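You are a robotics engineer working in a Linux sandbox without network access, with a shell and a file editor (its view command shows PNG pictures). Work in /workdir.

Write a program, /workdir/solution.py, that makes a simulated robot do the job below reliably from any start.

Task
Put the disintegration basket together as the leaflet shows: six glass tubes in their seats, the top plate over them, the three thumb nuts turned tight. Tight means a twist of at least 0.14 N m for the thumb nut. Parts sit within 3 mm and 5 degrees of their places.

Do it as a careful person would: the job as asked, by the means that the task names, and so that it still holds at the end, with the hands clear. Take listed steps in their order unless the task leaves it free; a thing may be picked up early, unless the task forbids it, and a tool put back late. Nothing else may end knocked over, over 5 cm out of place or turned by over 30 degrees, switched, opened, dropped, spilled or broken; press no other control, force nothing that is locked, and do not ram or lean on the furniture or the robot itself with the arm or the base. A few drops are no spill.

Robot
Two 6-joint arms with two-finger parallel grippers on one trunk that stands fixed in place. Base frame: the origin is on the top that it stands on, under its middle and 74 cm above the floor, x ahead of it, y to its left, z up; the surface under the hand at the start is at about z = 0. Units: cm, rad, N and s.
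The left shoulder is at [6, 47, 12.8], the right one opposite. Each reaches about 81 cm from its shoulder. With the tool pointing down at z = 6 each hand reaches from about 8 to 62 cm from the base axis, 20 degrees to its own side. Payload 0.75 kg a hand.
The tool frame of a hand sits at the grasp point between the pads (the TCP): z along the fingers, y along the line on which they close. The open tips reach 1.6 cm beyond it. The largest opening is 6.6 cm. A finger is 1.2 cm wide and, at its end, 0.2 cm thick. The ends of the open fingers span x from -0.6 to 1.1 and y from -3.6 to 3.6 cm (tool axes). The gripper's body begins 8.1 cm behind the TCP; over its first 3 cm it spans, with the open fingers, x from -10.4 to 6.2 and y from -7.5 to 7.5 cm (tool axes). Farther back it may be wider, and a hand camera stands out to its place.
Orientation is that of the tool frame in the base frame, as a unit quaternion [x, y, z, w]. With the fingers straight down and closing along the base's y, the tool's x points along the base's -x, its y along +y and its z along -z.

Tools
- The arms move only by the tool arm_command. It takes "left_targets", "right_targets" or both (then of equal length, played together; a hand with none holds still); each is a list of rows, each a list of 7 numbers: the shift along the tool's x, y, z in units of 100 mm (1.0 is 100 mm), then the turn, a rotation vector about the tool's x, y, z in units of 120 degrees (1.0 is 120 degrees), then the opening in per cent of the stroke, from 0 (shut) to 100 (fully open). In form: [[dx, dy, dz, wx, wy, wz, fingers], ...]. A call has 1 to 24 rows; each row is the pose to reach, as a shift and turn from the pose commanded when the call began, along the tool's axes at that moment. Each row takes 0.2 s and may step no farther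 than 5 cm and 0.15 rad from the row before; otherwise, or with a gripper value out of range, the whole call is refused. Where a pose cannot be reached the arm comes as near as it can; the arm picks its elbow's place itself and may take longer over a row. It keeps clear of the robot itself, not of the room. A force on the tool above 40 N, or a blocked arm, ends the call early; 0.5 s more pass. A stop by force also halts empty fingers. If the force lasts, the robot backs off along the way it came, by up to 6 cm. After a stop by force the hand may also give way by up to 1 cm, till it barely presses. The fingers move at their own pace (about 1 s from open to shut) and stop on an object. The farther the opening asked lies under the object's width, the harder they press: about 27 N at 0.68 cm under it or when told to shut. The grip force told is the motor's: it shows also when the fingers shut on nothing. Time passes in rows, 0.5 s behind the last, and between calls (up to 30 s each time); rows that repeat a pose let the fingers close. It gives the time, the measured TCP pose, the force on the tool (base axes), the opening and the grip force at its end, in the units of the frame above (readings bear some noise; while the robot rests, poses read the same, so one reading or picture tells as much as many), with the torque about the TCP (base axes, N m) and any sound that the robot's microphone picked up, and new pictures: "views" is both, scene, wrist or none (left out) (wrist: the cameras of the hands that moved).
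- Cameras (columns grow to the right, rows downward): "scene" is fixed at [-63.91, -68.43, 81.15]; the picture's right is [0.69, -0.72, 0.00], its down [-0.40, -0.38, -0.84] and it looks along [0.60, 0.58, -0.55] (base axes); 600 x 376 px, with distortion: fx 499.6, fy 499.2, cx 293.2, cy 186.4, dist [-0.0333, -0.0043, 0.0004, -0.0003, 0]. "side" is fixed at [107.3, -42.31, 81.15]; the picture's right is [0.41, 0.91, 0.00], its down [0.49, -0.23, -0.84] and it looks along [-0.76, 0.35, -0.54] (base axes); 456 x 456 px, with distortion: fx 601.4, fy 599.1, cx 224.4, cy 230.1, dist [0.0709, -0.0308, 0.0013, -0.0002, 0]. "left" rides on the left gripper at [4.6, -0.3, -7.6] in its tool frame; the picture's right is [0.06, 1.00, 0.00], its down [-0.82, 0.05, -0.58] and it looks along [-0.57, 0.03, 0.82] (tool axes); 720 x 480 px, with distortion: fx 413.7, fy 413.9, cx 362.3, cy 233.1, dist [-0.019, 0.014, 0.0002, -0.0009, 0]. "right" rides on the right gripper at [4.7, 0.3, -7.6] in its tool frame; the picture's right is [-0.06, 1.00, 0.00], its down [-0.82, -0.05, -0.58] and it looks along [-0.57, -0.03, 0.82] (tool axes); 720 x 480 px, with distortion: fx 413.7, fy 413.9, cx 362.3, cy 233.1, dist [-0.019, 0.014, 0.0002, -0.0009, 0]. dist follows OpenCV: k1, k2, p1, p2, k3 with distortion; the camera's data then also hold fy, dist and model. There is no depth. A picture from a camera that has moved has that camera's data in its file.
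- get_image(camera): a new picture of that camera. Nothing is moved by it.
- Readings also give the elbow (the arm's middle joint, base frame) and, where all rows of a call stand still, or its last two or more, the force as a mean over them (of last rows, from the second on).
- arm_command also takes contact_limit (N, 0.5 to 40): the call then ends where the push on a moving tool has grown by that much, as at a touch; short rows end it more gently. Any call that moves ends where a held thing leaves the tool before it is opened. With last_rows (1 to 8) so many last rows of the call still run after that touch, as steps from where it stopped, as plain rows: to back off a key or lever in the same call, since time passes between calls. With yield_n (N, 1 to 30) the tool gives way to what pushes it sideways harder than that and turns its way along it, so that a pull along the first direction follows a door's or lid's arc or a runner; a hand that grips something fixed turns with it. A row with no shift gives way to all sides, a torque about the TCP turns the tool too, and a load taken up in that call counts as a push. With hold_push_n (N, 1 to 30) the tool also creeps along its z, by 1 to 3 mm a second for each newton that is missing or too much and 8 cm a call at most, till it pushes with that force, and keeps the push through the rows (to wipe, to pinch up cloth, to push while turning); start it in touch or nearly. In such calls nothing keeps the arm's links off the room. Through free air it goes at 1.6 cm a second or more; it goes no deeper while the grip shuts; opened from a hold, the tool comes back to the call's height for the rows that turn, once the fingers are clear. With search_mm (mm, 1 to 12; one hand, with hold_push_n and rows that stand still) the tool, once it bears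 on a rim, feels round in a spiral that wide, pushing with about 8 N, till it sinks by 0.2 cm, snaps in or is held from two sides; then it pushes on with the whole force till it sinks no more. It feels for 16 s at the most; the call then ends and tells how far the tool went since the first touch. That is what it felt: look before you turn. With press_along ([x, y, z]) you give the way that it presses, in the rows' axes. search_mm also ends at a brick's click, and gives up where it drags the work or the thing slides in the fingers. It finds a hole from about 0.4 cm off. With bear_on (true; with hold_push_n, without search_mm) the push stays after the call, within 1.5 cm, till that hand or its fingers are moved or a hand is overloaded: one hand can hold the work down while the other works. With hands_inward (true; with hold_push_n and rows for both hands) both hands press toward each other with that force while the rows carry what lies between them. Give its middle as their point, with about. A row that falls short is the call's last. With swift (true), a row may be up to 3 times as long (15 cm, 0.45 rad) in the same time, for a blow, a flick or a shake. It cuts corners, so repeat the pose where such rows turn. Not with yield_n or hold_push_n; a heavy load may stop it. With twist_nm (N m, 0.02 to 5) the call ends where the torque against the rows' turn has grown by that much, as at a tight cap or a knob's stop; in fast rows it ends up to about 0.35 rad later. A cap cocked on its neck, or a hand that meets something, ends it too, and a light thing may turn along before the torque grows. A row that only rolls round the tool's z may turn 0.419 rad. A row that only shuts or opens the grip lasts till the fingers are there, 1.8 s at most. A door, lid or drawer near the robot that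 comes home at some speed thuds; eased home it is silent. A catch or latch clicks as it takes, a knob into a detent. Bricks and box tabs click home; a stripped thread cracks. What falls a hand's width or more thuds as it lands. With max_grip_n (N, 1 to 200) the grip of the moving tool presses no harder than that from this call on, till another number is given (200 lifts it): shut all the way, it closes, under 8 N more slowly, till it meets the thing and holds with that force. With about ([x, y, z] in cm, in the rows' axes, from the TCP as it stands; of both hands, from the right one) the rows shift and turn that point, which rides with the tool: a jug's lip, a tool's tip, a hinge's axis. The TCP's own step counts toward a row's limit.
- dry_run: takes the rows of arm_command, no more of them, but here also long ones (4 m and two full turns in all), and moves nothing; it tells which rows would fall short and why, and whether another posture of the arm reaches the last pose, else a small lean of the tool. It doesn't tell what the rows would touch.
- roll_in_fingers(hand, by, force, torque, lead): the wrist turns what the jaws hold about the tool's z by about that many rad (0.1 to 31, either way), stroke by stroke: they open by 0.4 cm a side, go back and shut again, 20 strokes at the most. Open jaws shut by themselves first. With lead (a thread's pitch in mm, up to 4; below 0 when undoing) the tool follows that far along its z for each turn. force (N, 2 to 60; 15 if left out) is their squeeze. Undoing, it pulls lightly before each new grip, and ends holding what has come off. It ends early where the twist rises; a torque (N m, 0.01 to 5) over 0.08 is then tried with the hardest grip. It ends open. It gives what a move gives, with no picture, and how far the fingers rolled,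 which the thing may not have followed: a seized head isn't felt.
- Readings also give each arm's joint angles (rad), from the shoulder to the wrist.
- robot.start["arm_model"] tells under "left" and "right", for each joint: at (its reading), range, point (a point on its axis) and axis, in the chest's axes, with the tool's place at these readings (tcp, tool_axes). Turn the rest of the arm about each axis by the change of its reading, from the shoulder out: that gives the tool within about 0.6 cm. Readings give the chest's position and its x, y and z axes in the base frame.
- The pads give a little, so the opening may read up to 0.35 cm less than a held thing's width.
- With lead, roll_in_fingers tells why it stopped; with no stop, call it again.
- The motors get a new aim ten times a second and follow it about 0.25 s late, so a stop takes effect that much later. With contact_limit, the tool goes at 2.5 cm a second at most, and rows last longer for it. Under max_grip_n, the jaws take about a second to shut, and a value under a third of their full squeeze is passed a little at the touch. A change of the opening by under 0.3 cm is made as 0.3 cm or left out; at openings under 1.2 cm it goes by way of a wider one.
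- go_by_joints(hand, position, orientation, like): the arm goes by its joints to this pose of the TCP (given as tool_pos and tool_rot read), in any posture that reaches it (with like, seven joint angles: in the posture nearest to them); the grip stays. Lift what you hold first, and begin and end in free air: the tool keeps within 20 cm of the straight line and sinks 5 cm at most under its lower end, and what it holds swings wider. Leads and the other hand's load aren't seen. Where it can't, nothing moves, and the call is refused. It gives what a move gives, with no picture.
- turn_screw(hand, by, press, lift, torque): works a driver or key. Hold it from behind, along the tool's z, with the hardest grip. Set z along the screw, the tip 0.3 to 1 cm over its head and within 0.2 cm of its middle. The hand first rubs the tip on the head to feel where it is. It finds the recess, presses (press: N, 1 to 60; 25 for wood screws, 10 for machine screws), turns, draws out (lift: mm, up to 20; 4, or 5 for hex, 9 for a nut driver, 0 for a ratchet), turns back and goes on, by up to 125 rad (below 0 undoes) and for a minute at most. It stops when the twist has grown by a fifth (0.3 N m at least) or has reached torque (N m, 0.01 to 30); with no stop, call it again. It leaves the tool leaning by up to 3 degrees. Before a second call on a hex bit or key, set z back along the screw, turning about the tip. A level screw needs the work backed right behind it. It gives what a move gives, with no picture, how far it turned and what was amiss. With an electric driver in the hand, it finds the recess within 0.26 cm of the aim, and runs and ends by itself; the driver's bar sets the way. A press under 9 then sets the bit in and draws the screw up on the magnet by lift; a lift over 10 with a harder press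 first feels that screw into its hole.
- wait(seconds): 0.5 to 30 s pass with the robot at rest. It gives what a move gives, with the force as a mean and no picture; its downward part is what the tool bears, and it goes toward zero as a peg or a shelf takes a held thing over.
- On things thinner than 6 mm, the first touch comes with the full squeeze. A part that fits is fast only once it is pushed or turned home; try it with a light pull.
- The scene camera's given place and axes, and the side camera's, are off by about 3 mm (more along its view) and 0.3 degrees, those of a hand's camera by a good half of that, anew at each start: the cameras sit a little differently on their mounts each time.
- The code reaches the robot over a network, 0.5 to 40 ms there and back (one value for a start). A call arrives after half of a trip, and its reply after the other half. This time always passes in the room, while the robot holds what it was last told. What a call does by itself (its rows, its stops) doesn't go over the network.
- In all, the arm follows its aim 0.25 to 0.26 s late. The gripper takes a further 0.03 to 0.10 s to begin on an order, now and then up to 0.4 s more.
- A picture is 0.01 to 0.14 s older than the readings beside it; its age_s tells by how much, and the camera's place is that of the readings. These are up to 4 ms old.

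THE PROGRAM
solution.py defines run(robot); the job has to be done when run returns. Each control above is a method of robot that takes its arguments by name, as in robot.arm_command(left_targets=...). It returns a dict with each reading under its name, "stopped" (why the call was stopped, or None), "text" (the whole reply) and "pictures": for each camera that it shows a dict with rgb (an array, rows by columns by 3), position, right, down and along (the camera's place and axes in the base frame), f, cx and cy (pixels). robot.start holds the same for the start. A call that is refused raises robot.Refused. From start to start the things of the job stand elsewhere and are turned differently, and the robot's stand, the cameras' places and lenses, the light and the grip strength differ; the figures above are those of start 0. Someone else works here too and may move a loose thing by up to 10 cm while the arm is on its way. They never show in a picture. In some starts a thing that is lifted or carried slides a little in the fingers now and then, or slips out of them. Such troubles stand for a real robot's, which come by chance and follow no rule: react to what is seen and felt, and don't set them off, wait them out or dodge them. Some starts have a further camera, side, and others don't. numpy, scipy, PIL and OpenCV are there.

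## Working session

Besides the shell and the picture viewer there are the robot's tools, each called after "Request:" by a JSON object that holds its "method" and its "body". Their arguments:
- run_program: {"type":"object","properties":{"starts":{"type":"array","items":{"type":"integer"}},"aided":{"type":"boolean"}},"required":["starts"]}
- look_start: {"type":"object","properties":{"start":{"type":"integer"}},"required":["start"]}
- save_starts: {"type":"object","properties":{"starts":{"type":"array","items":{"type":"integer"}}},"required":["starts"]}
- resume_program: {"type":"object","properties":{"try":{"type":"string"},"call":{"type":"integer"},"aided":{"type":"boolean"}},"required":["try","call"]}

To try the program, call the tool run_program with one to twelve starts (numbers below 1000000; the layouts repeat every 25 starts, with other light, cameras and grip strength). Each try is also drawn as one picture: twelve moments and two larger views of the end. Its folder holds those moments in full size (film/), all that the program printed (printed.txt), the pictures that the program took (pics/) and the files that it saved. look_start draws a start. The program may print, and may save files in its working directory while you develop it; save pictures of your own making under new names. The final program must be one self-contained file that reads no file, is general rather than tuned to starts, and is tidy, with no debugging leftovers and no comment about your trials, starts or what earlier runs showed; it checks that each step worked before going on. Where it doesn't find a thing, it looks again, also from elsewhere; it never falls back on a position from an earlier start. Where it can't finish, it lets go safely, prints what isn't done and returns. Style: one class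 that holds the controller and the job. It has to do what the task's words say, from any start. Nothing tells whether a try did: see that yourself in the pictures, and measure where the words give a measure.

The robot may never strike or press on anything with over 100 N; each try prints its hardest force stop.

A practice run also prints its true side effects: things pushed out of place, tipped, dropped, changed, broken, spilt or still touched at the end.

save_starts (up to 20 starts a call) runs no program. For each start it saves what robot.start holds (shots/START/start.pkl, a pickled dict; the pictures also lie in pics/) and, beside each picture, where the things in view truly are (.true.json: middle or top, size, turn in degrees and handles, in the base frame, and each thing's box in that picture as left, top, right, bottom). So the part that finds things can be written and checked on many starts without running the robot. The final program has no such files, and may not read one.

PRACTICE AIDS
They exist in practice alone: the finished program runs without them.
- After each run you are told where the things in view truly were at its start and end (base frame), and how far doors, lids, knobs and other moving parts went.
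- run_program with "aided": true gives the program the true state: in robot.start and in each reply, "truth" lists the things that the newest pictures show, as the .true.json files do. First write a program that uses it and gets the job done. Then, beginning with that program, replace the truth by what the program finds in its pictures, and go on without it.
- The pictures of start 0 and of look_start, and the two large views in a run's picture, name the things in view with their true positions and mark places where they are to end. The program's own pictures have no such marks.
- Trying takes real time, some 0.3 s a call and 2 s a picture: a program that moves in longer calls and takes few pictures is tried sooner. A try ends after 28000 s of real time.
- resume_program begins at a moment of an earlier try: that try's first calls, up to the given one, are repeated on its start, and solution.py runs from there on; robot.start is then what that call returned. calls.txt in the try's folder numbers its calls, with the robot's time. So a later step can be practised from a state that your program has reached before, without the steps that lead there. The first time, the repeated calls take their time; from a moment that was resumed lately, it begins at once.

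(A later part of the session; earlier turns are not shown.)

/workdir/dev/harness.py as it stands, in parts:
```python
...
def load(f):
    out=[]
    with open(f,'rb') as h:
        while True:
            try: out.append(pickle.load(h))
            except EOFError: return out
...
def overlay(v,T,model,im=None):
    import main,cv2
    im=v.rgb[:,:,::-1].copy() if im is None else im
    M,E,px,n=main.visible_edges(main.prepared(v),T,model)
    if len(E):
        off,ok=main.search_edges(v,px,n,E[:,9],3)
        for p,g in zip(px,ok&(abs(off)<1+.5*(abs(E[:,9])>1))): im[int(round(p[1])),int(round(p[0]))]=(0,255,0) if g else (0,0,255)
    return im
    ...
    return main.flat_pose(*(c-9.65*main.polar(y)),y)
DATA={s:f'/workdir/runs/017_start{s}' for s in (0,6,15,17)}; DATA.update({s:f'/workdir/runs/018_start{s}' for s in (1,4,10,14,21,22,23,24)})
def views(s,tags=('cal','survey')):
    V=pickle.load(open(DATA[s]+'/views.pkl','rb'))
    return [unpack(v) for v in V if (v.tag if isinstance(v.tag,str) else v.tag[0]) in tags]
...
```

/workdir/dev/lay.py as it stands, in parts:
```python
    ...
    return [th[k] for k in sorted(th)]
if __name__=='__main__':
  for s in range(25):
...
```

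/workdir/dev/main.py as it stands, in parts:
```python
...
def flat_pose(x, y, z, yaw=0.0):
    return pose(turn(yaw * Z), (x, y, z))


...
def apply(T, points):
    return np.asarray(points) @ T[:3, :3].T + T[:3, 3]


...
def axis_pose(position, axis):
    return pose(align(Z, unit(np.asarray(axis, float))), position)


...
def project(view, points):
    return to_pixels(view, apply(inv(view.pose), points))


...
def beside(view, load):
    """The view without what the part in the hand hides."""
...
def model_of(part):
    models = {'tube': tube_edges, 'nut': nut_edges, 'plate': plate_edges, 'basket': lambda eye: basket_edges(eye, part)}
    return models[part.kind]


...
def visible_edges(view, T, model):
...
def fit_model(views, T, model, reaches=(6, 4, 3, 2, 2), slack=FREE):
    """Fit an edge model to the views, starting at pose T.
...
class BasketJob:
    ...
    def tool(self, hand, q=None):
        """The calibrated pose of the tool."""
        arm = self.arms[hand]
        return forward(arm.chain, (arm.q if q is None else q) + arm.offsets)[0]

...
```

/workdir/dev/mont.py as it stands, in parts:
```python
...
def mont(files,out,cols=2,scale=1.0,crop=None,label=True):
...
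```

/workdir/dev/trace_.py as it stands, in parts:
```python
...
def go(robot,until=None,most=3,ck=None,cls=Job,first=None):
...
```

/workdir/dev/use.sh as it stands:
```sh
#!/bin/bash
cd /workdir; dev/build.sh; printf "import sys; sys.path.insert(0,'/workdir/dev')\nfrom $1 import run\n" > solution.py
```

```bash
cd /workdir; cut -c1-200 runs/019_start3/trace.txt | head -130
```

```text
[38 52s] survey
[76 95s]   found 8 [('b', 19.7, -3.1, 4.7, np.float64(1.0)), ('p', 18.8, -20.9, 3.2, np.float64(1.0)), ('t', 9.7, 33.4, 3.9, np.float64(1.0)), ('t', 18.6, 22.0, 4.7, np.float64(1.0)), ('t', 13.9, 15.2
[76 95s] STEP 1 [] False set() set() cpu 16
[76 95s]  shift_basket
[78 110s]   see basket [19.59 -3.13  0.01] d [ 0.05 -0.09 -0.04 -0.09] 0.94/217 err [-0.    0.07 -0.01] t0
[83 117s]   grip right 0.00 -> 0.74 [16.11 -1.42  7.05]
[86 120s]   press lag [0.19 0.2  0.21] F [-0.3 -3.6 -0.5]
[88 122s]   grip right 1.94 -> 1.93 [14.63  0.39  7.3 ]
[90 125s]   see basket [18.24 -1.31 -0.01] d [ 0.59  0.13 -0.02 -0.02] 0.92/210 err [ 0.03  0.09 -0.03] t0
[90 125s] STEP 2 [] False set() set() cpu 17
[90 125s]  take tube z [-0.  0. -1.] o 3.9 c -2.2
[92 128s]   see tube [14.3  29.06  0.79] d [-0.    0.05 -0.06 -0.01] 0.90/97 err [ 0.4   0.25 -0.03] t0
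[98 133s]   grip left 0.00 -> 2.39 [14.54 28.77  8.71]
[100 136s]   held tube [ 0.31 -0.08  7.89] [-0.01  0.01 -1.  ] 0.97 err [ 0.47  0.28 -0.02] t1
[100 136s]  mate
[100 136s] TROUBLE there is no room for the hand ['next_tube:1676', 'insert_tube:1632', 'mate:1559', 'best:1462']
[100 136s]  recover
[101 137s]  set_down
[103 140s]   held tube [ 0.27 -0.15  7.89] [-0.    0.02 -1.  ] 1.00 err [ 0.32  0.22 -0.  ] t1
[105 144s]   press lag [-0.06 -0.08  0.21] F [ 0.7  0.3 15.5]
[107 146s]   grip left 3.39 -> 3.4 [ 5.91 25.18  7.96]
[110 154s] survey
[148 196s]   found 8 [('b', 18.2, -1.3, 4.6, np.float64(1.0)), ('p', 18.8, -20.9, 3.2, np.float64(1.0)), ('t', 12.7, 20.1, 4.7, np.float64(1.0)), ('t', 9.7, 33.4, 3.9, np.float64(1.0)), ('t', 6.2, 25.
[148 196s] STEP 3 [] False set() set() cpu 30
[148 196s]  take tube z [-0.  0. -1.] o 3.9 c -2.2
[150 209s]   see tube [18.51 22.03  0.7 ] d [ 0.  -0.1 -0.  -0.1] 0.91/97 err [ 0.32  0.13 -0.12] t0
[156 215s]   grip left 0.00 -> 2.35 [18.76 21.8   8.46]
[158 217s]   held tube [ 0.24 -0.02  7.72] [ 0.  0. -1.] 0.94 err [ 0.39  0.24 -0.1 ] t1
[158 217s]  mate
[160 221s]   held tube [ 0.25 -0.08  7.71] [ 0.    0.01 -1.  ] 0.96 err [ 0.22  0.2  -0.15] t1
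[160 221s]   see basket [18.34 -1.26  0.05] d [-0.1   0.11  0.05  0.05] 0.96/170 err [0.14 0.15 0.02] t0
[164 226s]   held tube [ 0.33 -0.09  7.67] [-0.01  0.01 -1.  ] 0.97 err [ 0.18  0.19 -0.06] t0
[164 226s]   see basket [18.3  -1.23  0.05] d [ 0.11 -0.04  0.03  0.  ] 0.97/117 err [0.1  0.17 0.03] t0
[167 230s]   press lag [-0.   0.   0.2] F [-1.4  4.1  3.9]
[169 232s]   grip left 3.05 -> 3.04 [19.91 -3.59  8.13]
[171 234s]   see basket [18.35 -1.19  0.01] d [ 0.81  0.05  0.04 -0.04] 0.91/182 err [ 0.18  0.13 -0.02] t0
[171 234s] STEP 4 [4] False set() set() cpu 31
[171 234s]  take tube z [-0. -0. -1.] o 3.9 c -2.0
[173 237s]   see tube [21.97 14.99 -0.16] d [-0.   -0.12 -0.03 -0.16] 0.98/97 err [ 0.3   0.11 -0.18] t0
[179 243s]   grip left 0.00 -> 2.35 [22.04 14.78  7.67]
[181 245s]   held tube [ 0.18 -0.02  7.59] [ 0.02  0.   -1.  ] 0.68 err [0.3  0.18 0.03] t0
[181 245s]  mate
[183 248s]   held tube [ 0.24 -0.05  7.49] [ 0.02  0.   -1.  ] 0.81 err [0.12 0.34 0.25] t1
[183 248s]   see basket [18.34 -1.21  0.09] d [-0.79 -0.01 -0.02  0.08] 0.87/182 err [0.15 0.12 0.06] t0
[187 253s]   held tube [ 0.24 -0.13  7.47] [ 0.02  0.02 -1.  ] 0.78 err [-0.08  0.37  0.15] t1
[187 253s]   see basket [18.27 -1.18  0.08] d [ 0.21 -0.07  0.03 -0.01] 0.93/135 err [0.07 0.13 0.05] t0
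[195 262s]   press lag [ 0.03 -0.28  1.15] F [ 1.4 -6.1 17.9]
[197 263s]   held tube [ 0.26 -0.11  7.47] [ 0.02  0.01 -1.  ] 0.71 err [-0.05  0.32  0.17] t2
[197 263s]   see basket [18.3  -1.18  0.11] d [-0.09  0.03  0.    0.03] 0.93/136 err [-0.    0.13  0.08] t0
[201 268s]   press lag [-0.1  -0.37  0.96] F [ 1.7 -8.3 13.7]
[203 268s]   held tube [ 0.27 -0.09  7.46] [ 0.01  0.01 -1.  ] 0.75 err [-0.02  0.08  0.09] t6
[203 268s]   see basket [18.33 -1.14  0.08] d [-0.15  0.03  0.04 -0.03] 0.92/137 err [0.13 0.17 0.05] t0
[207 273s]   press lag [ 0.03 -0.32  1.01] F [ 0.1 -6.8 16.1]
[209 274s]   held tube [ 0.38 -0.04  7.42] [-0.  0. -1.] 0.72 err [ 0.01 -0.08  0.14] t10
[209 274s]   see basket [18.17 -0.84  0.1 ] d [-2.83 -0.16  0.3   0.02] 0.91/141 err [0.07 0.17 0.07] t0
[216 282s]   press lag [-0.01 -0.41  1.01] F [ 2.8 -8.2 15.5]
[218 283s]   held tube [1.76 0.08 7.66] [-0.27 -0.01 -0.96] 0.73 err [ 0.07  0.07 -0.33] t13
[218 283s]   see basket [17.96 -0.27  0.09] d [-4.27 -0.21  0.57 -0.  ] 0.97/117 err [0.06 0.14 0.07] t0
[223 289s]   press lag [ 0.   -0.    0.01] F [0.4 2.5 4.4]
[225 291s]   grip left 3.05 -> 3.04 [14.91 -0.04  8.14]
[227 293s]   see basket [17.95 -0.22  0.01] d [-1.21 -0.01  0.05 -0.08] 0.91/179 err [ 0.04  0.12 -0.01] t0
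[227 293s] STEP 5 [2, 4] False set() set() cpu 33
[227 293s]  take tube z [ 0.  0. -1.] o 3.9 c -2.3
[229 296s]   see tube [13.78 15.22 -0.07] d [-0.   -0.14 -0.04 -0.07] 0.99/97 err [ 0.29  0.13 -0.1 ] t0
[235 302s]   grip left 0.00 -> 2.35 [13.89 14.96  7.67]
[237 304s]   held tube [-1.55  0.01  7.78] [ 0.22 -0.   -0.98] 0.59 err [ 0.48 -0.63 -0.19] t1
[237 304s]  mate
[239 307s]   held tube [-1.55 -0.02  7.75] [ 0.22  0.   -0.98] 0.66 err [ 0.87 -0.25 -0.45] t12
[239 307s]   see basket [18.02 -0.17  0.  ] d [ 0.84  0.06  0.05 -0.01] 0.78/182 err [ 0.12  0.16 -0.02] t0
[244 312s]   held tube [-1.63  0.01  7.76] [ 0.23 -0.   -0.97] 0.69 err [ 0.93 -0.24 -0.48] t12
[244 312s]   see basket [17.95 -0.17 -0.1 ] d [-0.2  -0.07 -0.01 -0.11] 0.74/129 err [ 0.06  0.14 -0.13] t0
[247 316s]   press lag [ 0.08 -0.17  0.57] F [ 4.4 -8.9 14.4]
[249 317s]   held tube [-1.7  -0.15  7.72] [ 0.24  0.02 -0.97] 0.68 err [ 0.91 -0.42 -0.61] t15
[249 317s]   see basket [17.9  -0.18 -0.16] d [-0.3  -0.05 -0.   -0.06] 0.72/132 err [ 0.02  0.12 -0.19] t0
[252 321s]   press lag [ 0.16 -0.2   0.63] F [ 3.4 -7.5 12.9]
[254 322s]   held tube [-1.68 -0.19  7.76] [ 0.23  0.02 -0.97] 0.67 err [ 1.02 -0.51 -0.65] t18
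[254 322s]   see basket [17.91 -0.17 -0.12] d [0.05 0.01 0.   0.04] 0.74/127 err [ 0.03  0.12 -0.15] t0
[256 325s]   press lag [ 0.16 -0.15  0.54] F [ 4.3 -8.3 14.5]
[258 326s]   held tube [-1.59 -0.15  7.84] [ 0.21  0.02 -0.98] 0.69 err [ 0.99 -0.45 -0.72] t18
[258 326s]   see basket [17.9  -0.14 -0.13] d [-0.1  -0.01  0.03 -0.  ] 0.78/123 err [ 0.02  0.15 -0.15] t0
[260 329s]   press lag [ 0.16 -0.12  0.56] F [ 4.8 -9.7 12.9]
[262 330s]   held tube [-1.64 -0.17  7.92] [ 0.21  0.02 -0.98] 0.60 err [ 1.17 -0.51 -0.81] t19
[262 330s]   see basket [17.93 -0.15 -0.15] d [ 0.11  0.03 -0.01 -0.02] 0.76/132 err [ 0.06  0.14 -0.17] t0
[265 334s]   press lag [ 0.02 -0.06  0.51] F [ 2.5 -2.3 11.8]
[267 335s]   held tube [-1.58 -0.19  8.  ] [ 0.19  0.03 -0.98] 0.78 err [ 1.11 -0.59 -0.93] t19
[267 335s]   see basket [17.9  -0.14 -0.14] d [-0.08 -0.03  0.01  0.01] 0.78/134 err [ 0.02  0.14 -0.16] t0
[271 340s]   press lag [ 0.01 -0.05  0.37] F [-3.9 10.8  4.9]
[273 342s]   grip left 3.05 -> 3.04 [19.47  2.1   8.57]
[275 344s]   see basket [17.95 -0.17  0.05] d [ 0.    0.05 -0.02  0.18] 0.72/186 err [0.16 0.14 0.02] t0
[275 344s] TROUBLE a tube does not stand in its seat ['next_tube:1676', 'insert_tube:1644']
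```

```bash
cd /workdir && sed -i 's/round(getattr(p,.merit.,p.pose\[2,2\]),2))/round(float(getattr(p,"merit",p.pose[2,2])),2))/' dev/trace_.py && cat > dev/vw.py <<'E'
"""vw.py RUN N [N..]: overlays of the views taken at these calls"""
import sys; sys.path.insert(0,'/workdir/dev')
from main import *
from harness import *
import glob,mont
np.set_printoptions(precision=2,suppress=True,linewidth=200)
def runviews(run):
    d=run if '/' in run else '/workdir/runs/'+run
    V=load(d+'/views.pkl'); F=[f for f in sorted(glob.glob(d+'/pics/*.png'),key=lambda f:int(f.split('/')[-1].split('_')[0])) if f.endswith(('left.png','right.png'))]
    F=[f for f in F if '/000_' not in f][-len(V):]
    for v,f in zip(V,F): v.file=f
    return {v.n:v for v in V}
def get(v):
    if not hasattr(v,'rgb'): v.rgb=cv2.imread(v.file)[:,:,::-1].copy()
    return v
if __name__=='__main__':
    V=runviews(sys.argv[1]); ims=[]; raw='raw' in sys.argv
    for n in sys.argv[2:]:
        if n=='raw': continue
        v=get(V[int(n)]); im=v.rgb[:,:,::-1].copy()
        if v.load and not raw: overlay(v,v.tool@v.load.held,model_of(v.load),im)
        if v.basket and not raw: overlay(beside(v,v.load) if v.load else v,v.basket.pose,model_of(v.basket),im)
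        cv2.putText(im,n,(4,16),0,.6,(0,255,255),2); ims.append(im)
    mont.mont(ims,'/workdir/v/a.png',2 if len(ims)>1 else 1,1.0 if len(ims)>1 else 1.8)
E
python3 dev/vw.py 019_start3 164 187 209 237
```

```text
(no output)
```

View /workdir/v/a.png

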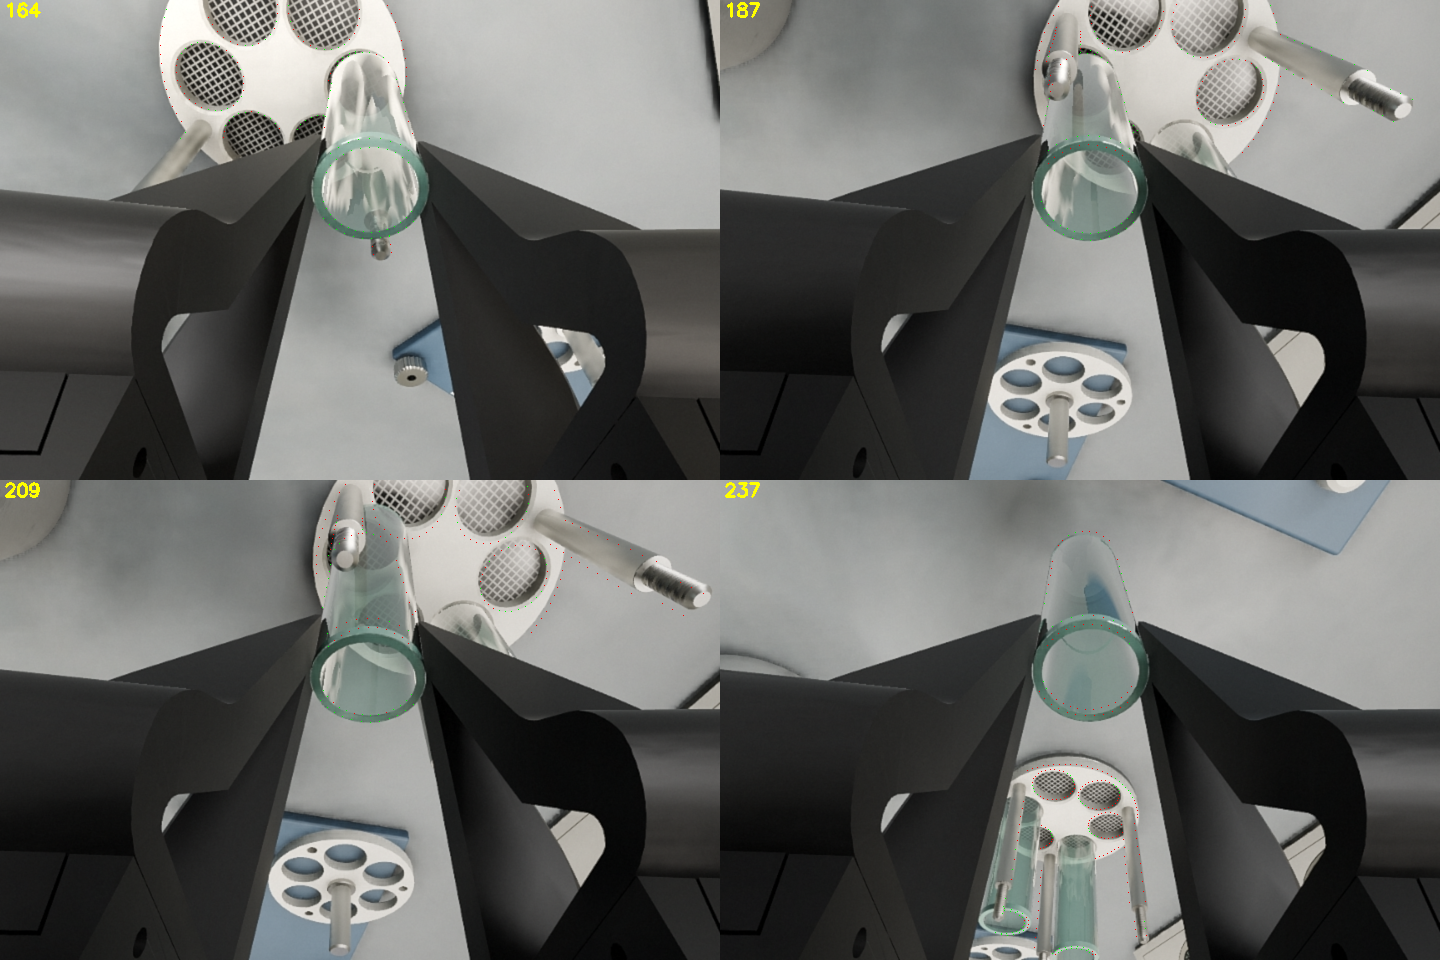

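```bash
cd /workdir && cat > /tmp/h1.py <<'E'
import sys; sys.path.insert(0,'/workdir/dev')
from vw import *
ims=[]
for run in ('019_start3','019_start18'):
  V=runviews(run); last=None
  for n,v in V.items():
    if v.load and not (last and last.load):
        get(v); T=v.tool@v.load.held
        f=fit_model([v],T,tube_edges,(6,4,3,2,2),(0.05,0.05,0.001,.3,.3,.1)); H=inv(v.tool)@f.pose
        print(n,'prior',v.load.held[:3,3],v.load.held[:3,2],'fit',H[:3,3],H[:3,2],'%.2f'%f.score,{k:round(float(x),2) for k,x in f.groups.items()})
        im=cv2.resize(v.rgb[20:260,270:450,::-1],None,fx=2,fy=2,interpolation=cv2.INTER_CUBIC); raw=im.copy()
        M,E,px,nn=visible_edges(v,T,tube_edges)
        for p in px: cv2.circle(im,tuple(np.rint((p-(270,20))*2+.5).astype(int)),1,(0,0,255),-1)
        cv2.putText(im,str(n),(4,16),0,.6,(0,255,255),2); ims.append(im)
    last=v
mont.mont(ims[:10],'/workdir/v/a.png',5)
E
python3 /tmp/h1.py
```

```text
100 prior [ 0.4  -0.06  7.92] [-0.01 -0.   -1.  ] fit [ 0.31 -0.08  7.89] [-0.01  0.01 -1.  ] 0.97 {0: 0.98, 1: 0.89, 2: 1.0}
158 prior [ 0.28 -0.05  7.72] [ 0.   -0.01 -1.  ] fit [ 0.24 -0.02  7.72] [ 0.  0. -1.] 0.94 {0: 1.0, 1: 0.89, 2: 0.77}
181 prior [0.23 0.   7.81] [ 0.   -0.01 -1.  ] fit [ 0.18 -0.02  7.59] [ 0.02  0.   -1.  ] 0.68 {0: 0.6, 1: 0.78, 2: 0.92}
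237 prior [ 0.27 -0.03  7.79] [ 0.  0. -1.] fit [ 0.18 -0.06  7.69] [ 0.01  0.   -1.  ] 0.52 {0: 0.4, 1: 0.78, 2: 0.77}
86 prior [ 0.31 -0.03  7.81] [ 0.  0. -1.] fit [ 0.36 -0.1   7.8 ] [ 0.01  0.01 -1.  ] 0.86 {0: 0.96, 1: 0.67, 2: 0.62}
154 prior [ 0.41 -0.04  7.93] [-0. -0. -1.] fit [ 0.5  -0.14  7.87] [-0.01  0.02 -1.  ] 0.96 {0: 1.0, 1: 0.89, 2: 0.85}
179 prior [ 0.39 -0.05  7.77] [-0.  0. -1.] fit [ 0.49 -0.12  7.75] [-0.01  0.02 -1.  ] 0.98 {0: 1.0, 1: 1.0, 2: 0.92}
203 prior [ 0.38 -0.04  7.8 ] [ 0. -0. -1.] fit [ 0.45 -0.08  7.79] [ 0.    0.01 -1.  ] 0.97 {0: 0.98, 1: 0.89, 2: 1.0}
263 prior [1.48 0.08 0.42] [-0.83  0.    0.56] fit [ 1.55 -0.03  0.36] [-0.83  0.01  0.56] 0.61 {0: 0.52, 1: 1.0, 2: 0.75}
282 prior [0.36 0.04 7.92] [-0.01 -0.   -1.  ] fit [ 0.37 -0.01  7.82] [ 0.    0.01 -1.  ] 0.57 {0: 0.44, 1: 1.0, 2: 0.77}
313 prior [ 6.83 -0.09  2.44] [-0.98  0.01 -0.21] fit [ 6.87 -0.17  2.37] [-0.98  0.02 -0.21] 0.69 {0: 0.79, 2: 0.58}
370 prior [ 6.81 -0.09  2.4 ] [-0.98  0.01 -0.21] fit [ 6.8  -0.25  2.39] [-0.98  0.04 -0.19] 0.88 {0: 1.0, 2: 0.75}
```

View /workdir/v/a.png

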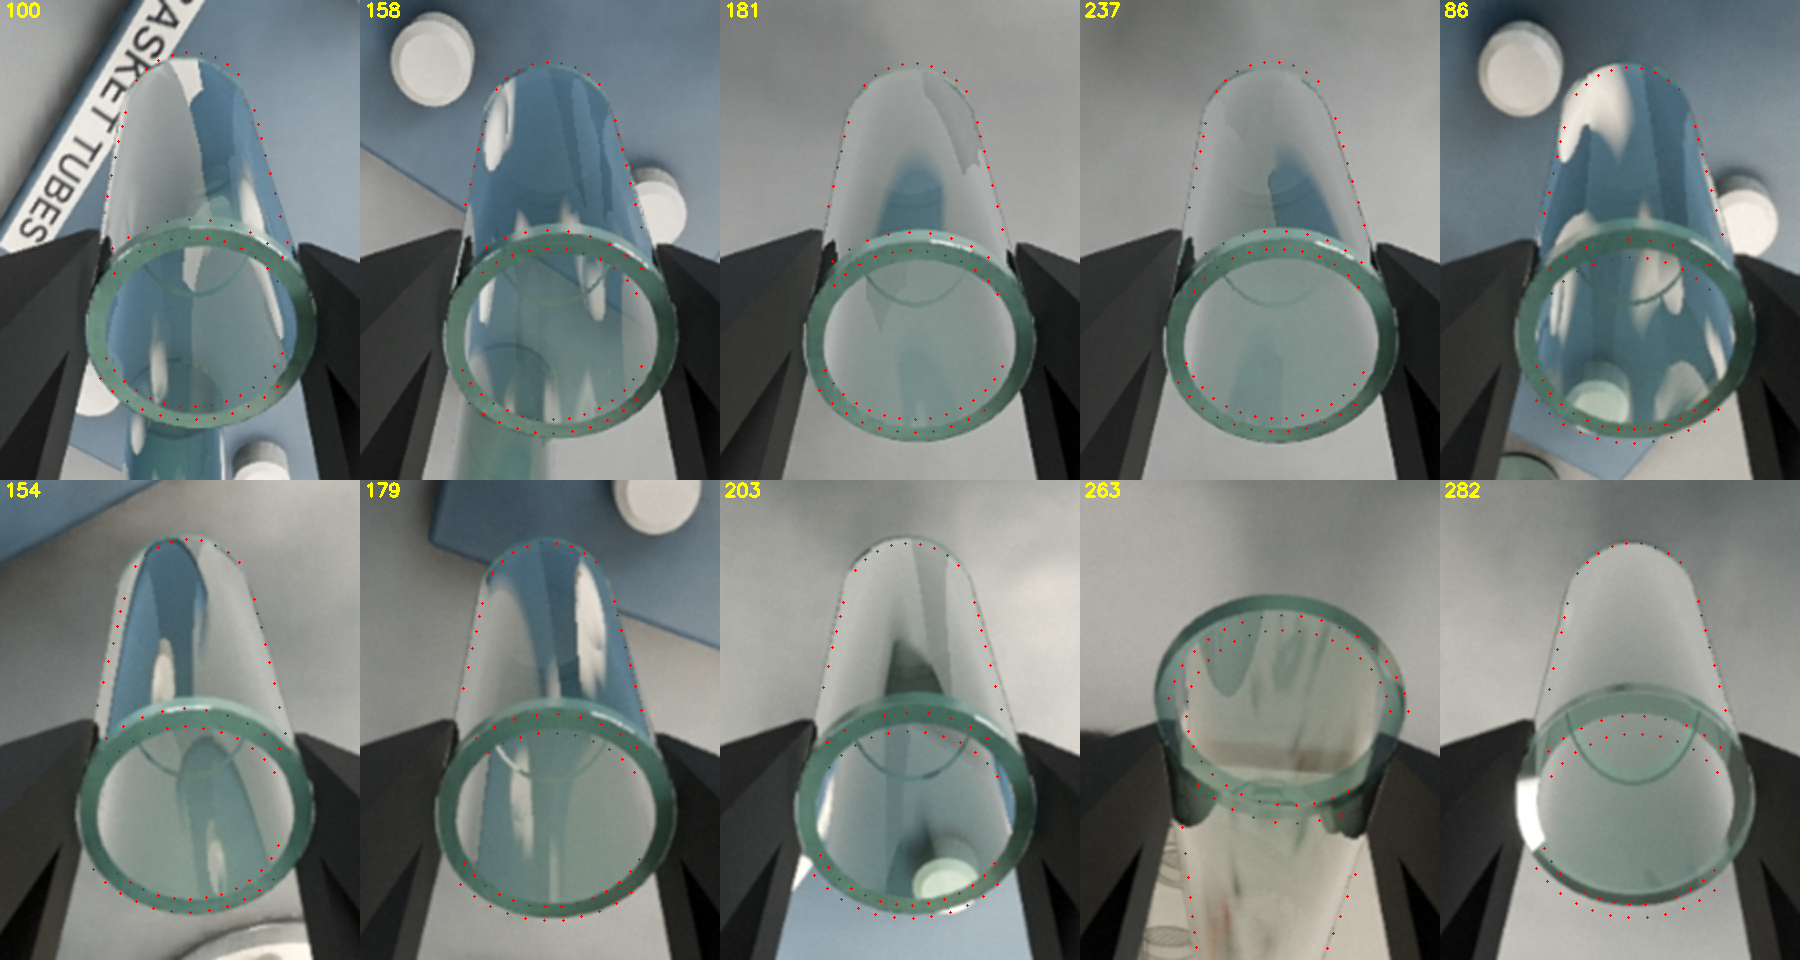

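```bash
cd /workdir && sed -n '/STEP 5/,$p' runs/019_start18/trace.txt | cut -c1-170 | head -70; ls v | head -40; python3 - <<'E'
import sys; sys.path.insert(0,'/workdir/dev')
from vw import *
V=runviews('019_start18')
print([t for t in V[282].truth if t['name']=='basket tube'])
E
```

```text
[249 296s] STEP 5 [1, 2, 3, 5] False set() set() cpu 21
[249 296s]  stand_tube tube
[253 302s]   see tube [26.29 21.24  1.08] d [-0.25 -0.17  0.22  0.16] 0.84/63 err [ 0.26 -0.13 -0.07] t90
[253 302s]  take tube z [ 0.55 -0.   -0.84] o 3.9 c -2.1
[255 305s]   see tube [26.59 21.14  1.09] d [-0.71  0.3   0.02 -0.03] 0.61/98 err [ 0.56 -0.23 -0.07] t90
[261 311s]   grip left 0.00 -> 2.34 [27.42 21.05  2.36]
[263 313s]   held tube [ 1.55 -0.03  0.36] [-0.83  0.01  0.56] 0.61 err [ 0.36 -0.13 -0.08] t90
[263 313s]  set_down
[266 320s]   held tube [ 1.72 -0.03  0.35] [-0.83  0.01  0.56] 0.96 err [ 0.23 -0.1  -0.17] t179
[268 323s]   press lag [0.07 0.09 0.02] F [2.  0.3 5.8]
[270 325s]   grip left 3.34 -> 3.33 [29.83 38.31  6.32]
[271 327s] STEP 6 [1, 2, 3, 5] False set() set() cpu 24
[271 327s]  take tube z [ 0.  0. -1.] o 3.9 c -2.1
[273 331s]   see tube [28.68 38.11 -0.03] d [ 0.    0.11  0.03 -0.03] 0.57/97 err [ 0.44 -0.19 -0.06] t180
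[280 337s]   grip left 0.00 -> 2.34 [29.13 37.8   7.84]
[282 340s]   held tube [ 0.32 -0.    8.04] [ 0.02 -0.   -1.  ] 0.93 err [ 0.46 -0.11 -0.23] t179
[282 340s]  mate
[284 344s]   held tube [ 0.41 -0.02  7.9 ] [ 0.01  0.   -1.  ] 0.90 err [ 0.2  -0.2  -0.06] t180
[284 344s]   see basket [20.98 -0.79 -0.1 ] d [ 0.06  0.03 -0.09  0.01] 0.93/165 err [ 0.2  -0.21 -0.13] t0
[288 349s]   held tube [0.4  0.   7.87] [ 0.02 -0.   -1.  ] 0.89 err [ 0.15 -0.14 -0.07] t179
[288 349s]   see basket [20.96 -0.77 -0.15] d [-0.19 -0.02  0.02 -0.05] 0.89/95 err [ 0.17 -0.19 -0.18] t0
[295 357s]   press lag [ 0.02 -0.12  0.3 ] F [ 1.1 -2.4  6.1]
[297 359s]   grip left 3.04 -> 3.04 [23.61 -2.03  8.24]
[299 361s]   see basket [21.05 -0.91 -0.15] d [-0.86  0.09 -0.13  0.  ] 0.90/182 err [ 0.26 -0.22 -0.18] t0
[299 361s] STEP 7 [1, 2, 3, 4, 5] False set() set() cpu 24
[299 361s]  stand_tube tube
[303 367s]   see tube [ 4.7  24.57  1.24] d [1.05 0.03 0.14 0.03] 0.87/60 err [ 0.36 -0.02 -0.03] t90
[303 367s]  take tube z [-0.21 -0.01 -0.98] o 3.9 c -3.1
[305 372s]   see tube [ 4.62 24.65  1.11] d [ 0.26 -0.07  0.05 -0.24] 0.84/31 err [ 0.29 -0.02 -0.23] t90
[311 378s]   grip left 0.00 -> 2.34 [11.79 25.14  2.1 ]
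[313 380s]   held tube [ 6.91 -0.06  0.72] [-1.    0.    0.09] 0.70 err [0.41 0.08 0.57] t90
[313 380s]  set_down
[313 380s] TROUBLE there is no free spot on the table ['next_tube:1678', 'stand_tube:1658', 'set_down:1531']
[313 380s]  recover
[314 383s]  set_down
[316 386s]   grip left 3.14 -> 3.14 [11.81 25.2   6.72]
[318 391s] survey
[356 433s]   found 8 [('b', 21.1, -0.9, 4.4, np.float64(1.0)), ('p', 23.2, -19.1, 3.0, np.float64(1.0)), ('t', 8.8, 24.7, 1.3, np.float64(0.09)), ('n', 23.8, -30.8, 1.4, 
[356 433s] STEP 8 [1, 2, 3, 4, 5] False set() set() cpu 37
[356 433s]  stand_tube tube
[360 444s]   see tube [ 4.94 24.49  0.98] d [0.16 0.01 0.18 0.03] 0.81/62 err [ 0.38  0.04 -0.01] t90
[360 444s]  take tube z [-0.18 -0.01 -0.98] o 3.9 c -3.1
[362 450s]   see tube [ 4.85 24.64  0.98] d [ 0.65 -0.04  0.02 -0.17] 0.97/33 err [ 0.32  0.   -0.24] t90
[368 455s]   grip left 0.00 -> 2.34 [11.95 25.17  2.15]
[370 458s]   held tube [ 6.8  -0.25  2.39] [-0.98  0.04 -0.19] 0.88 err [ 0.33  0.01 -0.16] t91
[370 458s]  set_down
[372 463s]   held tube [ 6.77 -0.2   2.4 ] [-0.98  0.03 -0.19] 0.73 err [0.45 0.1  0.02] t178
[374 467s]   press lag [-0.02  0.02  0.17] F [-2.8 -1.9  8.4]
[376 469s]   grip left 3.34 -> 3.33 [ 5.04 24.99  7.14]
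[377 471s] STEP 9 [1, 2, 3, 4, 5] False set() set() cpu 39
[377 471s]  take tube z [ 0.  0. -1.] o 3.9 c -1.7
[379 476s]   relocate FAILED tube [ 5.99 25.49  0.  ]
[379 476s] TROUBLE the tube is not where it was ['next_tube:1676', 'insert_tube:1630', 'take:1484', 'reach_for:1470', 'relocate:1421']
a.png
b.png
[{'name': 'basket tube', 'centre': [18.8, -2.8, 4.3], 'size': [2.5, 2.5, 7.8], 'yaw': 52.0, 'tilt': 0, 'foot_top_z': [0.4, 8.2]}, {'name': 'basket tube', 'centre': [21.6, -3.4, 4.3], 'size': [2.5, 2.5, 7.8], 'yaw': 103.0, 'tilt': 0, 'foot_top_z': [0.4, 8.2]}, {'name': 'basket tube', 'centre': [22.7, 1.5, 4.3], 'size': [2.5, 2.5, 7.8], 'yaw': -142.0, 'tilt': 0, 'foot_top_z': [0.4, 8.2]}, {'name': 'basket tube', 'centre': [28.1, 38.2, 6.9], 'size': [2.5, 2.5, 7.8], 'yaw': -35.0, 'tilt': 179, 'foot_top_z': [3.0, 10.8]}, {'name': 'basket tube', 'centre': [8.2, 24.9, 1.3], 'size': [2.5, 2.5, 7.8], 'yaw': -86.0, 'tilt': 90, 'foot_top_z': [-0.3, 2.9]}, {'name': 'basket tube', 'centre': [18.0, 0.0, 4.3], 'size': [2.5, 2.5, 7.8], 'yaw': -38.0, 'tilt': 0, 'foot_top_z': [0.4, 8.2]}]
```

```bash
cd /workdir && python3 - <<'E'
import sys; sys.path.insert(0,'/workdir/dev')
from vw import *
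V=runviews('019_start18')
ims=[cv2.imread('start0/pics/000_right.png')]
import glob
for s in (4,17,13):
    ims.append(cv2.imread(glob.glob(f'shots/{s}/pics/*right.png')[0]))
mont.mont(ims,'v/b.png',2)
def crop(v,T,k=2.2,h=130):
    c=np.rint(project(v,apply(T,TUBE_L/2*Z))).astype(int); im=cv2.copyMakeBorder(get(v).rgb[:,:,::-1],h,h,h,h,0)[c[1]:c[1]+2*h,c[0]:c[0]+2*h]
    im=cv2.resize(im,None,fx=k,fy=k,interpolation=cv2.INTER_CUBIC); cv2.putText(im,str(v.n),(4,16),0,.6,(0,255,255),2); return im
A=axis_pose((26.3,21.2,1.2),X); B=axis_pose((4.7,24.6,1.2),X)
print([n for n in V if 249<n<265 or 299<n<312 or n>370])
mont.mont([crop(V[n],A) for n in (251,253,255)]+[crop(V[n],B) for n in (301,303)]+[crop(V[379],flat_pose(6,25.5,3))],'v/a.png',3)
E
```

```text
[251, 253, 255, 259, 263, 301, 303, 305, 309, 372, 379]
```

View /workdir/v/b.png

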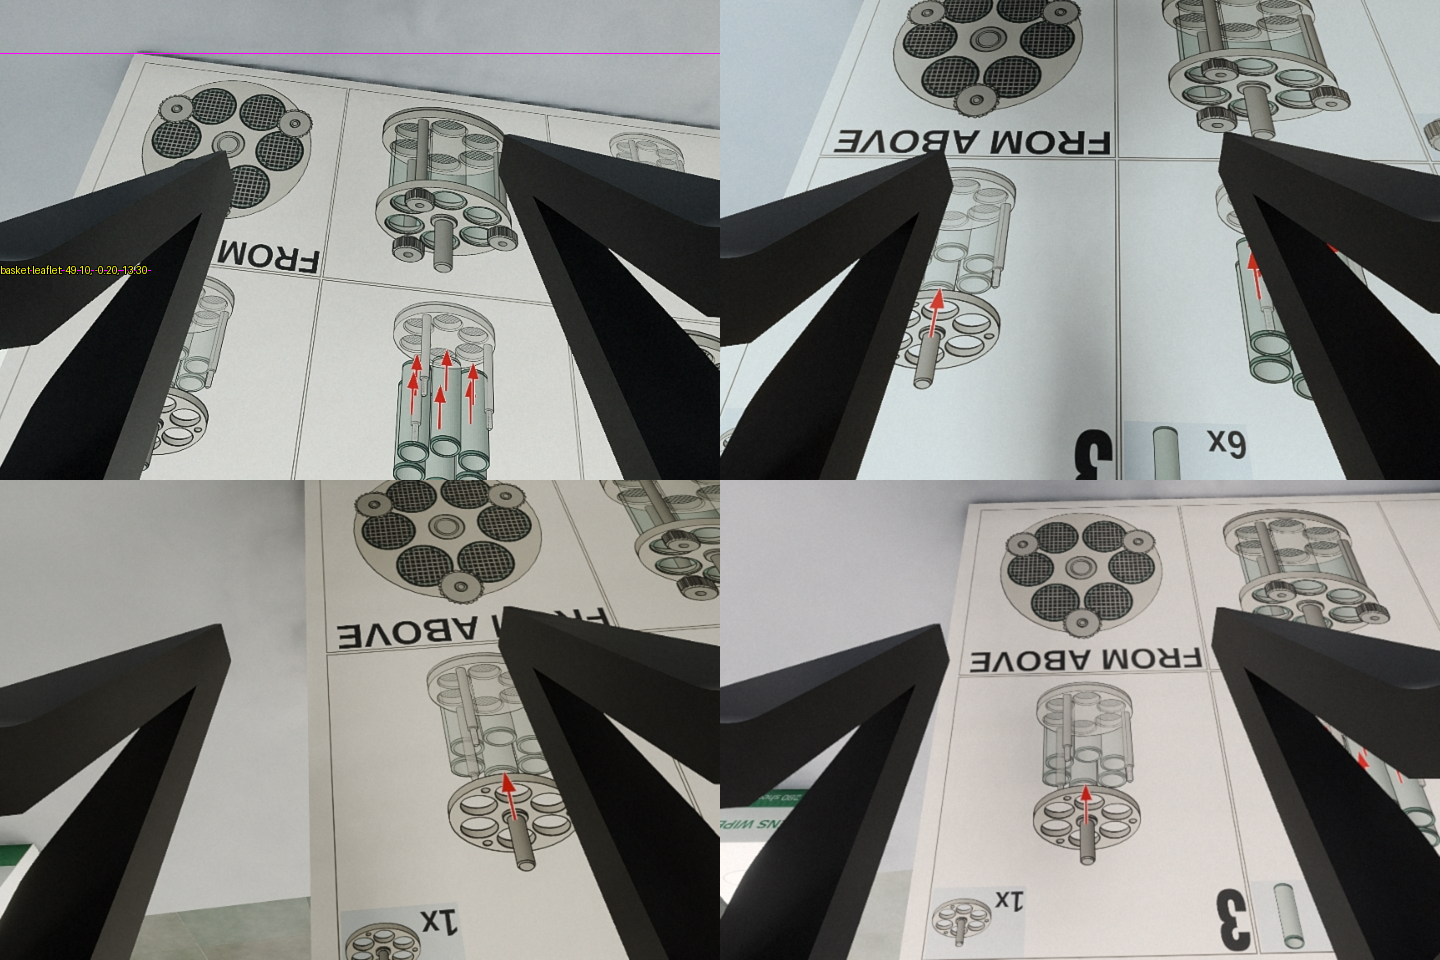

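View /workdir/v/a.png

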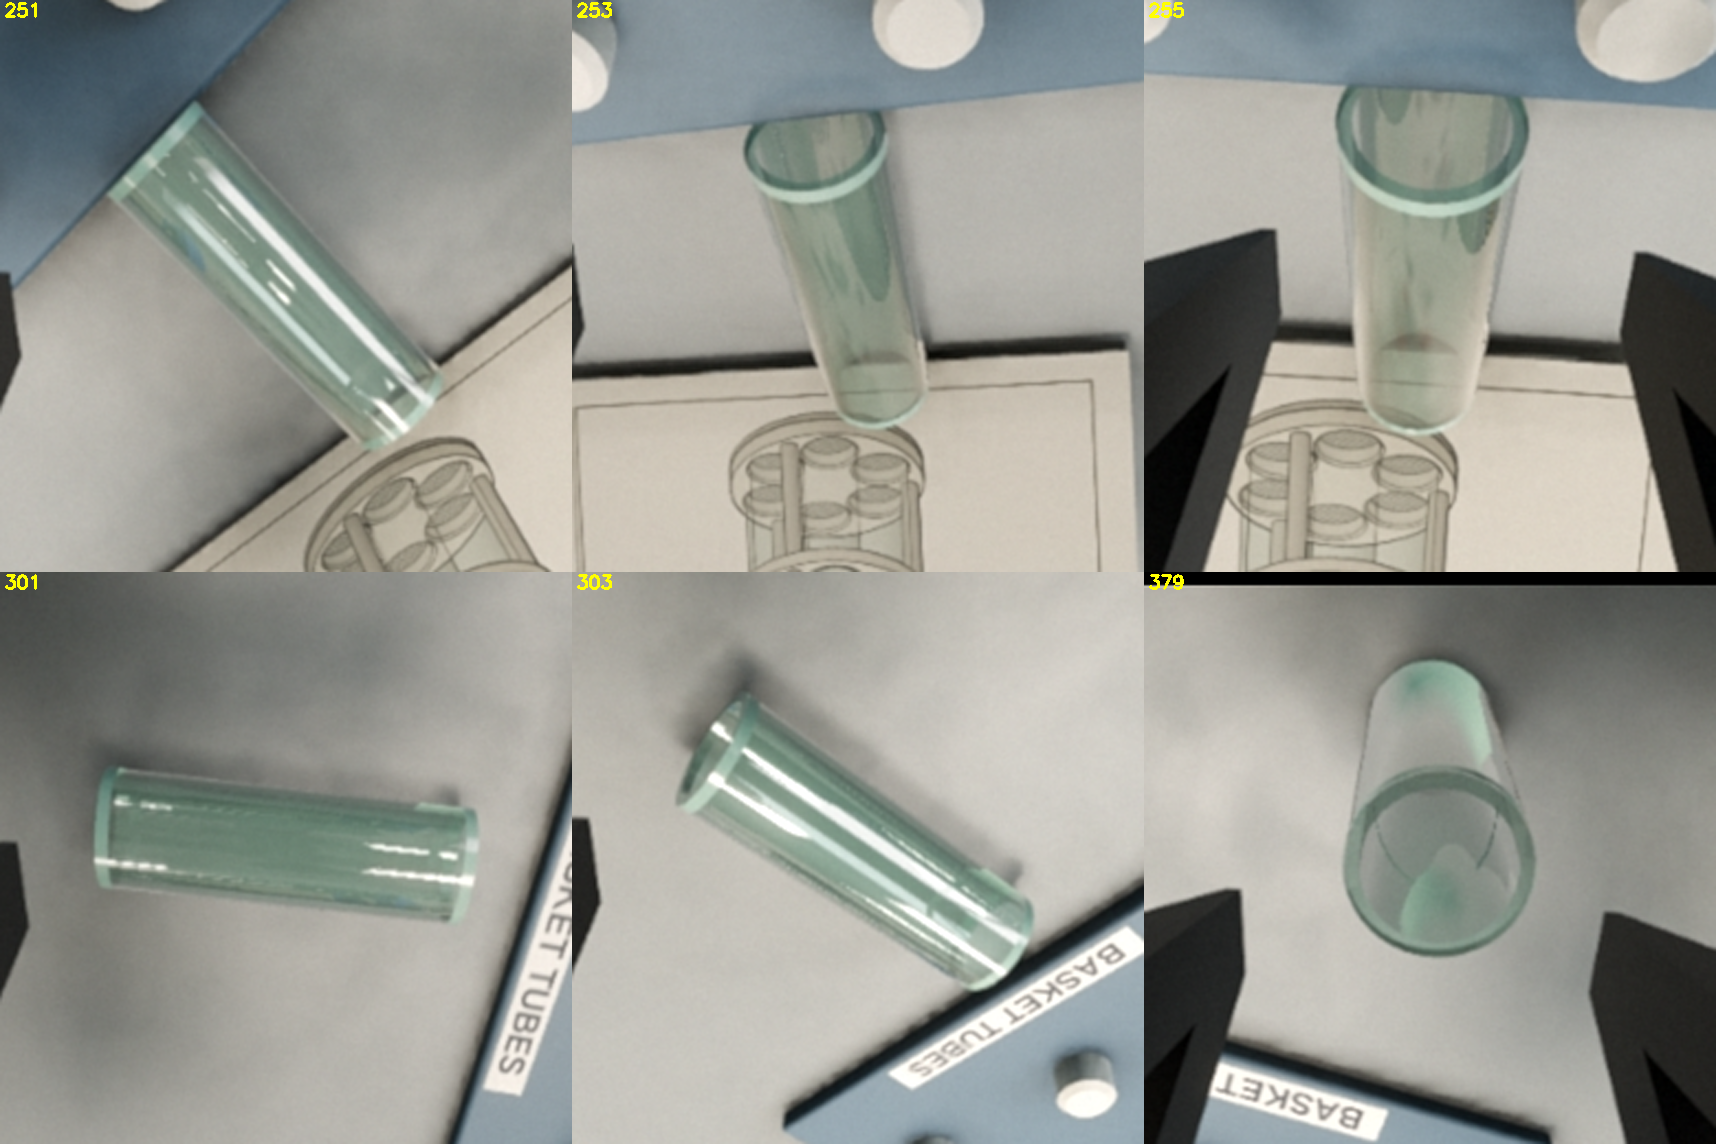

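```bash
cd /workdir
cat > /tmp/h2.py <<'E'
import sys; sys.path.insert(0,'/workdir/dev')
from vw import *
V={}
for run in ('019_start3','019_start18'):
  for n,v in runviews(run).items(): V[run[-2:],n]=v
# radial profiles of the mouth in held views
ims=[]
for k in (('t3',181),('t3',237),('t3',158),('18',203),('18',154),('18',282)):
    v=get(V[k]); im=cv2.resize(v.rgb[118:252,295:435,::-1],None,fx=4.2,fy=4.2,interpolation=cv2.INTER_CUBIC); ims.append(im)
mont.mont(ims,'/workdir/v/a.png',3)
E
python3 /tmp/h2.py
```

```text
(no output)
```

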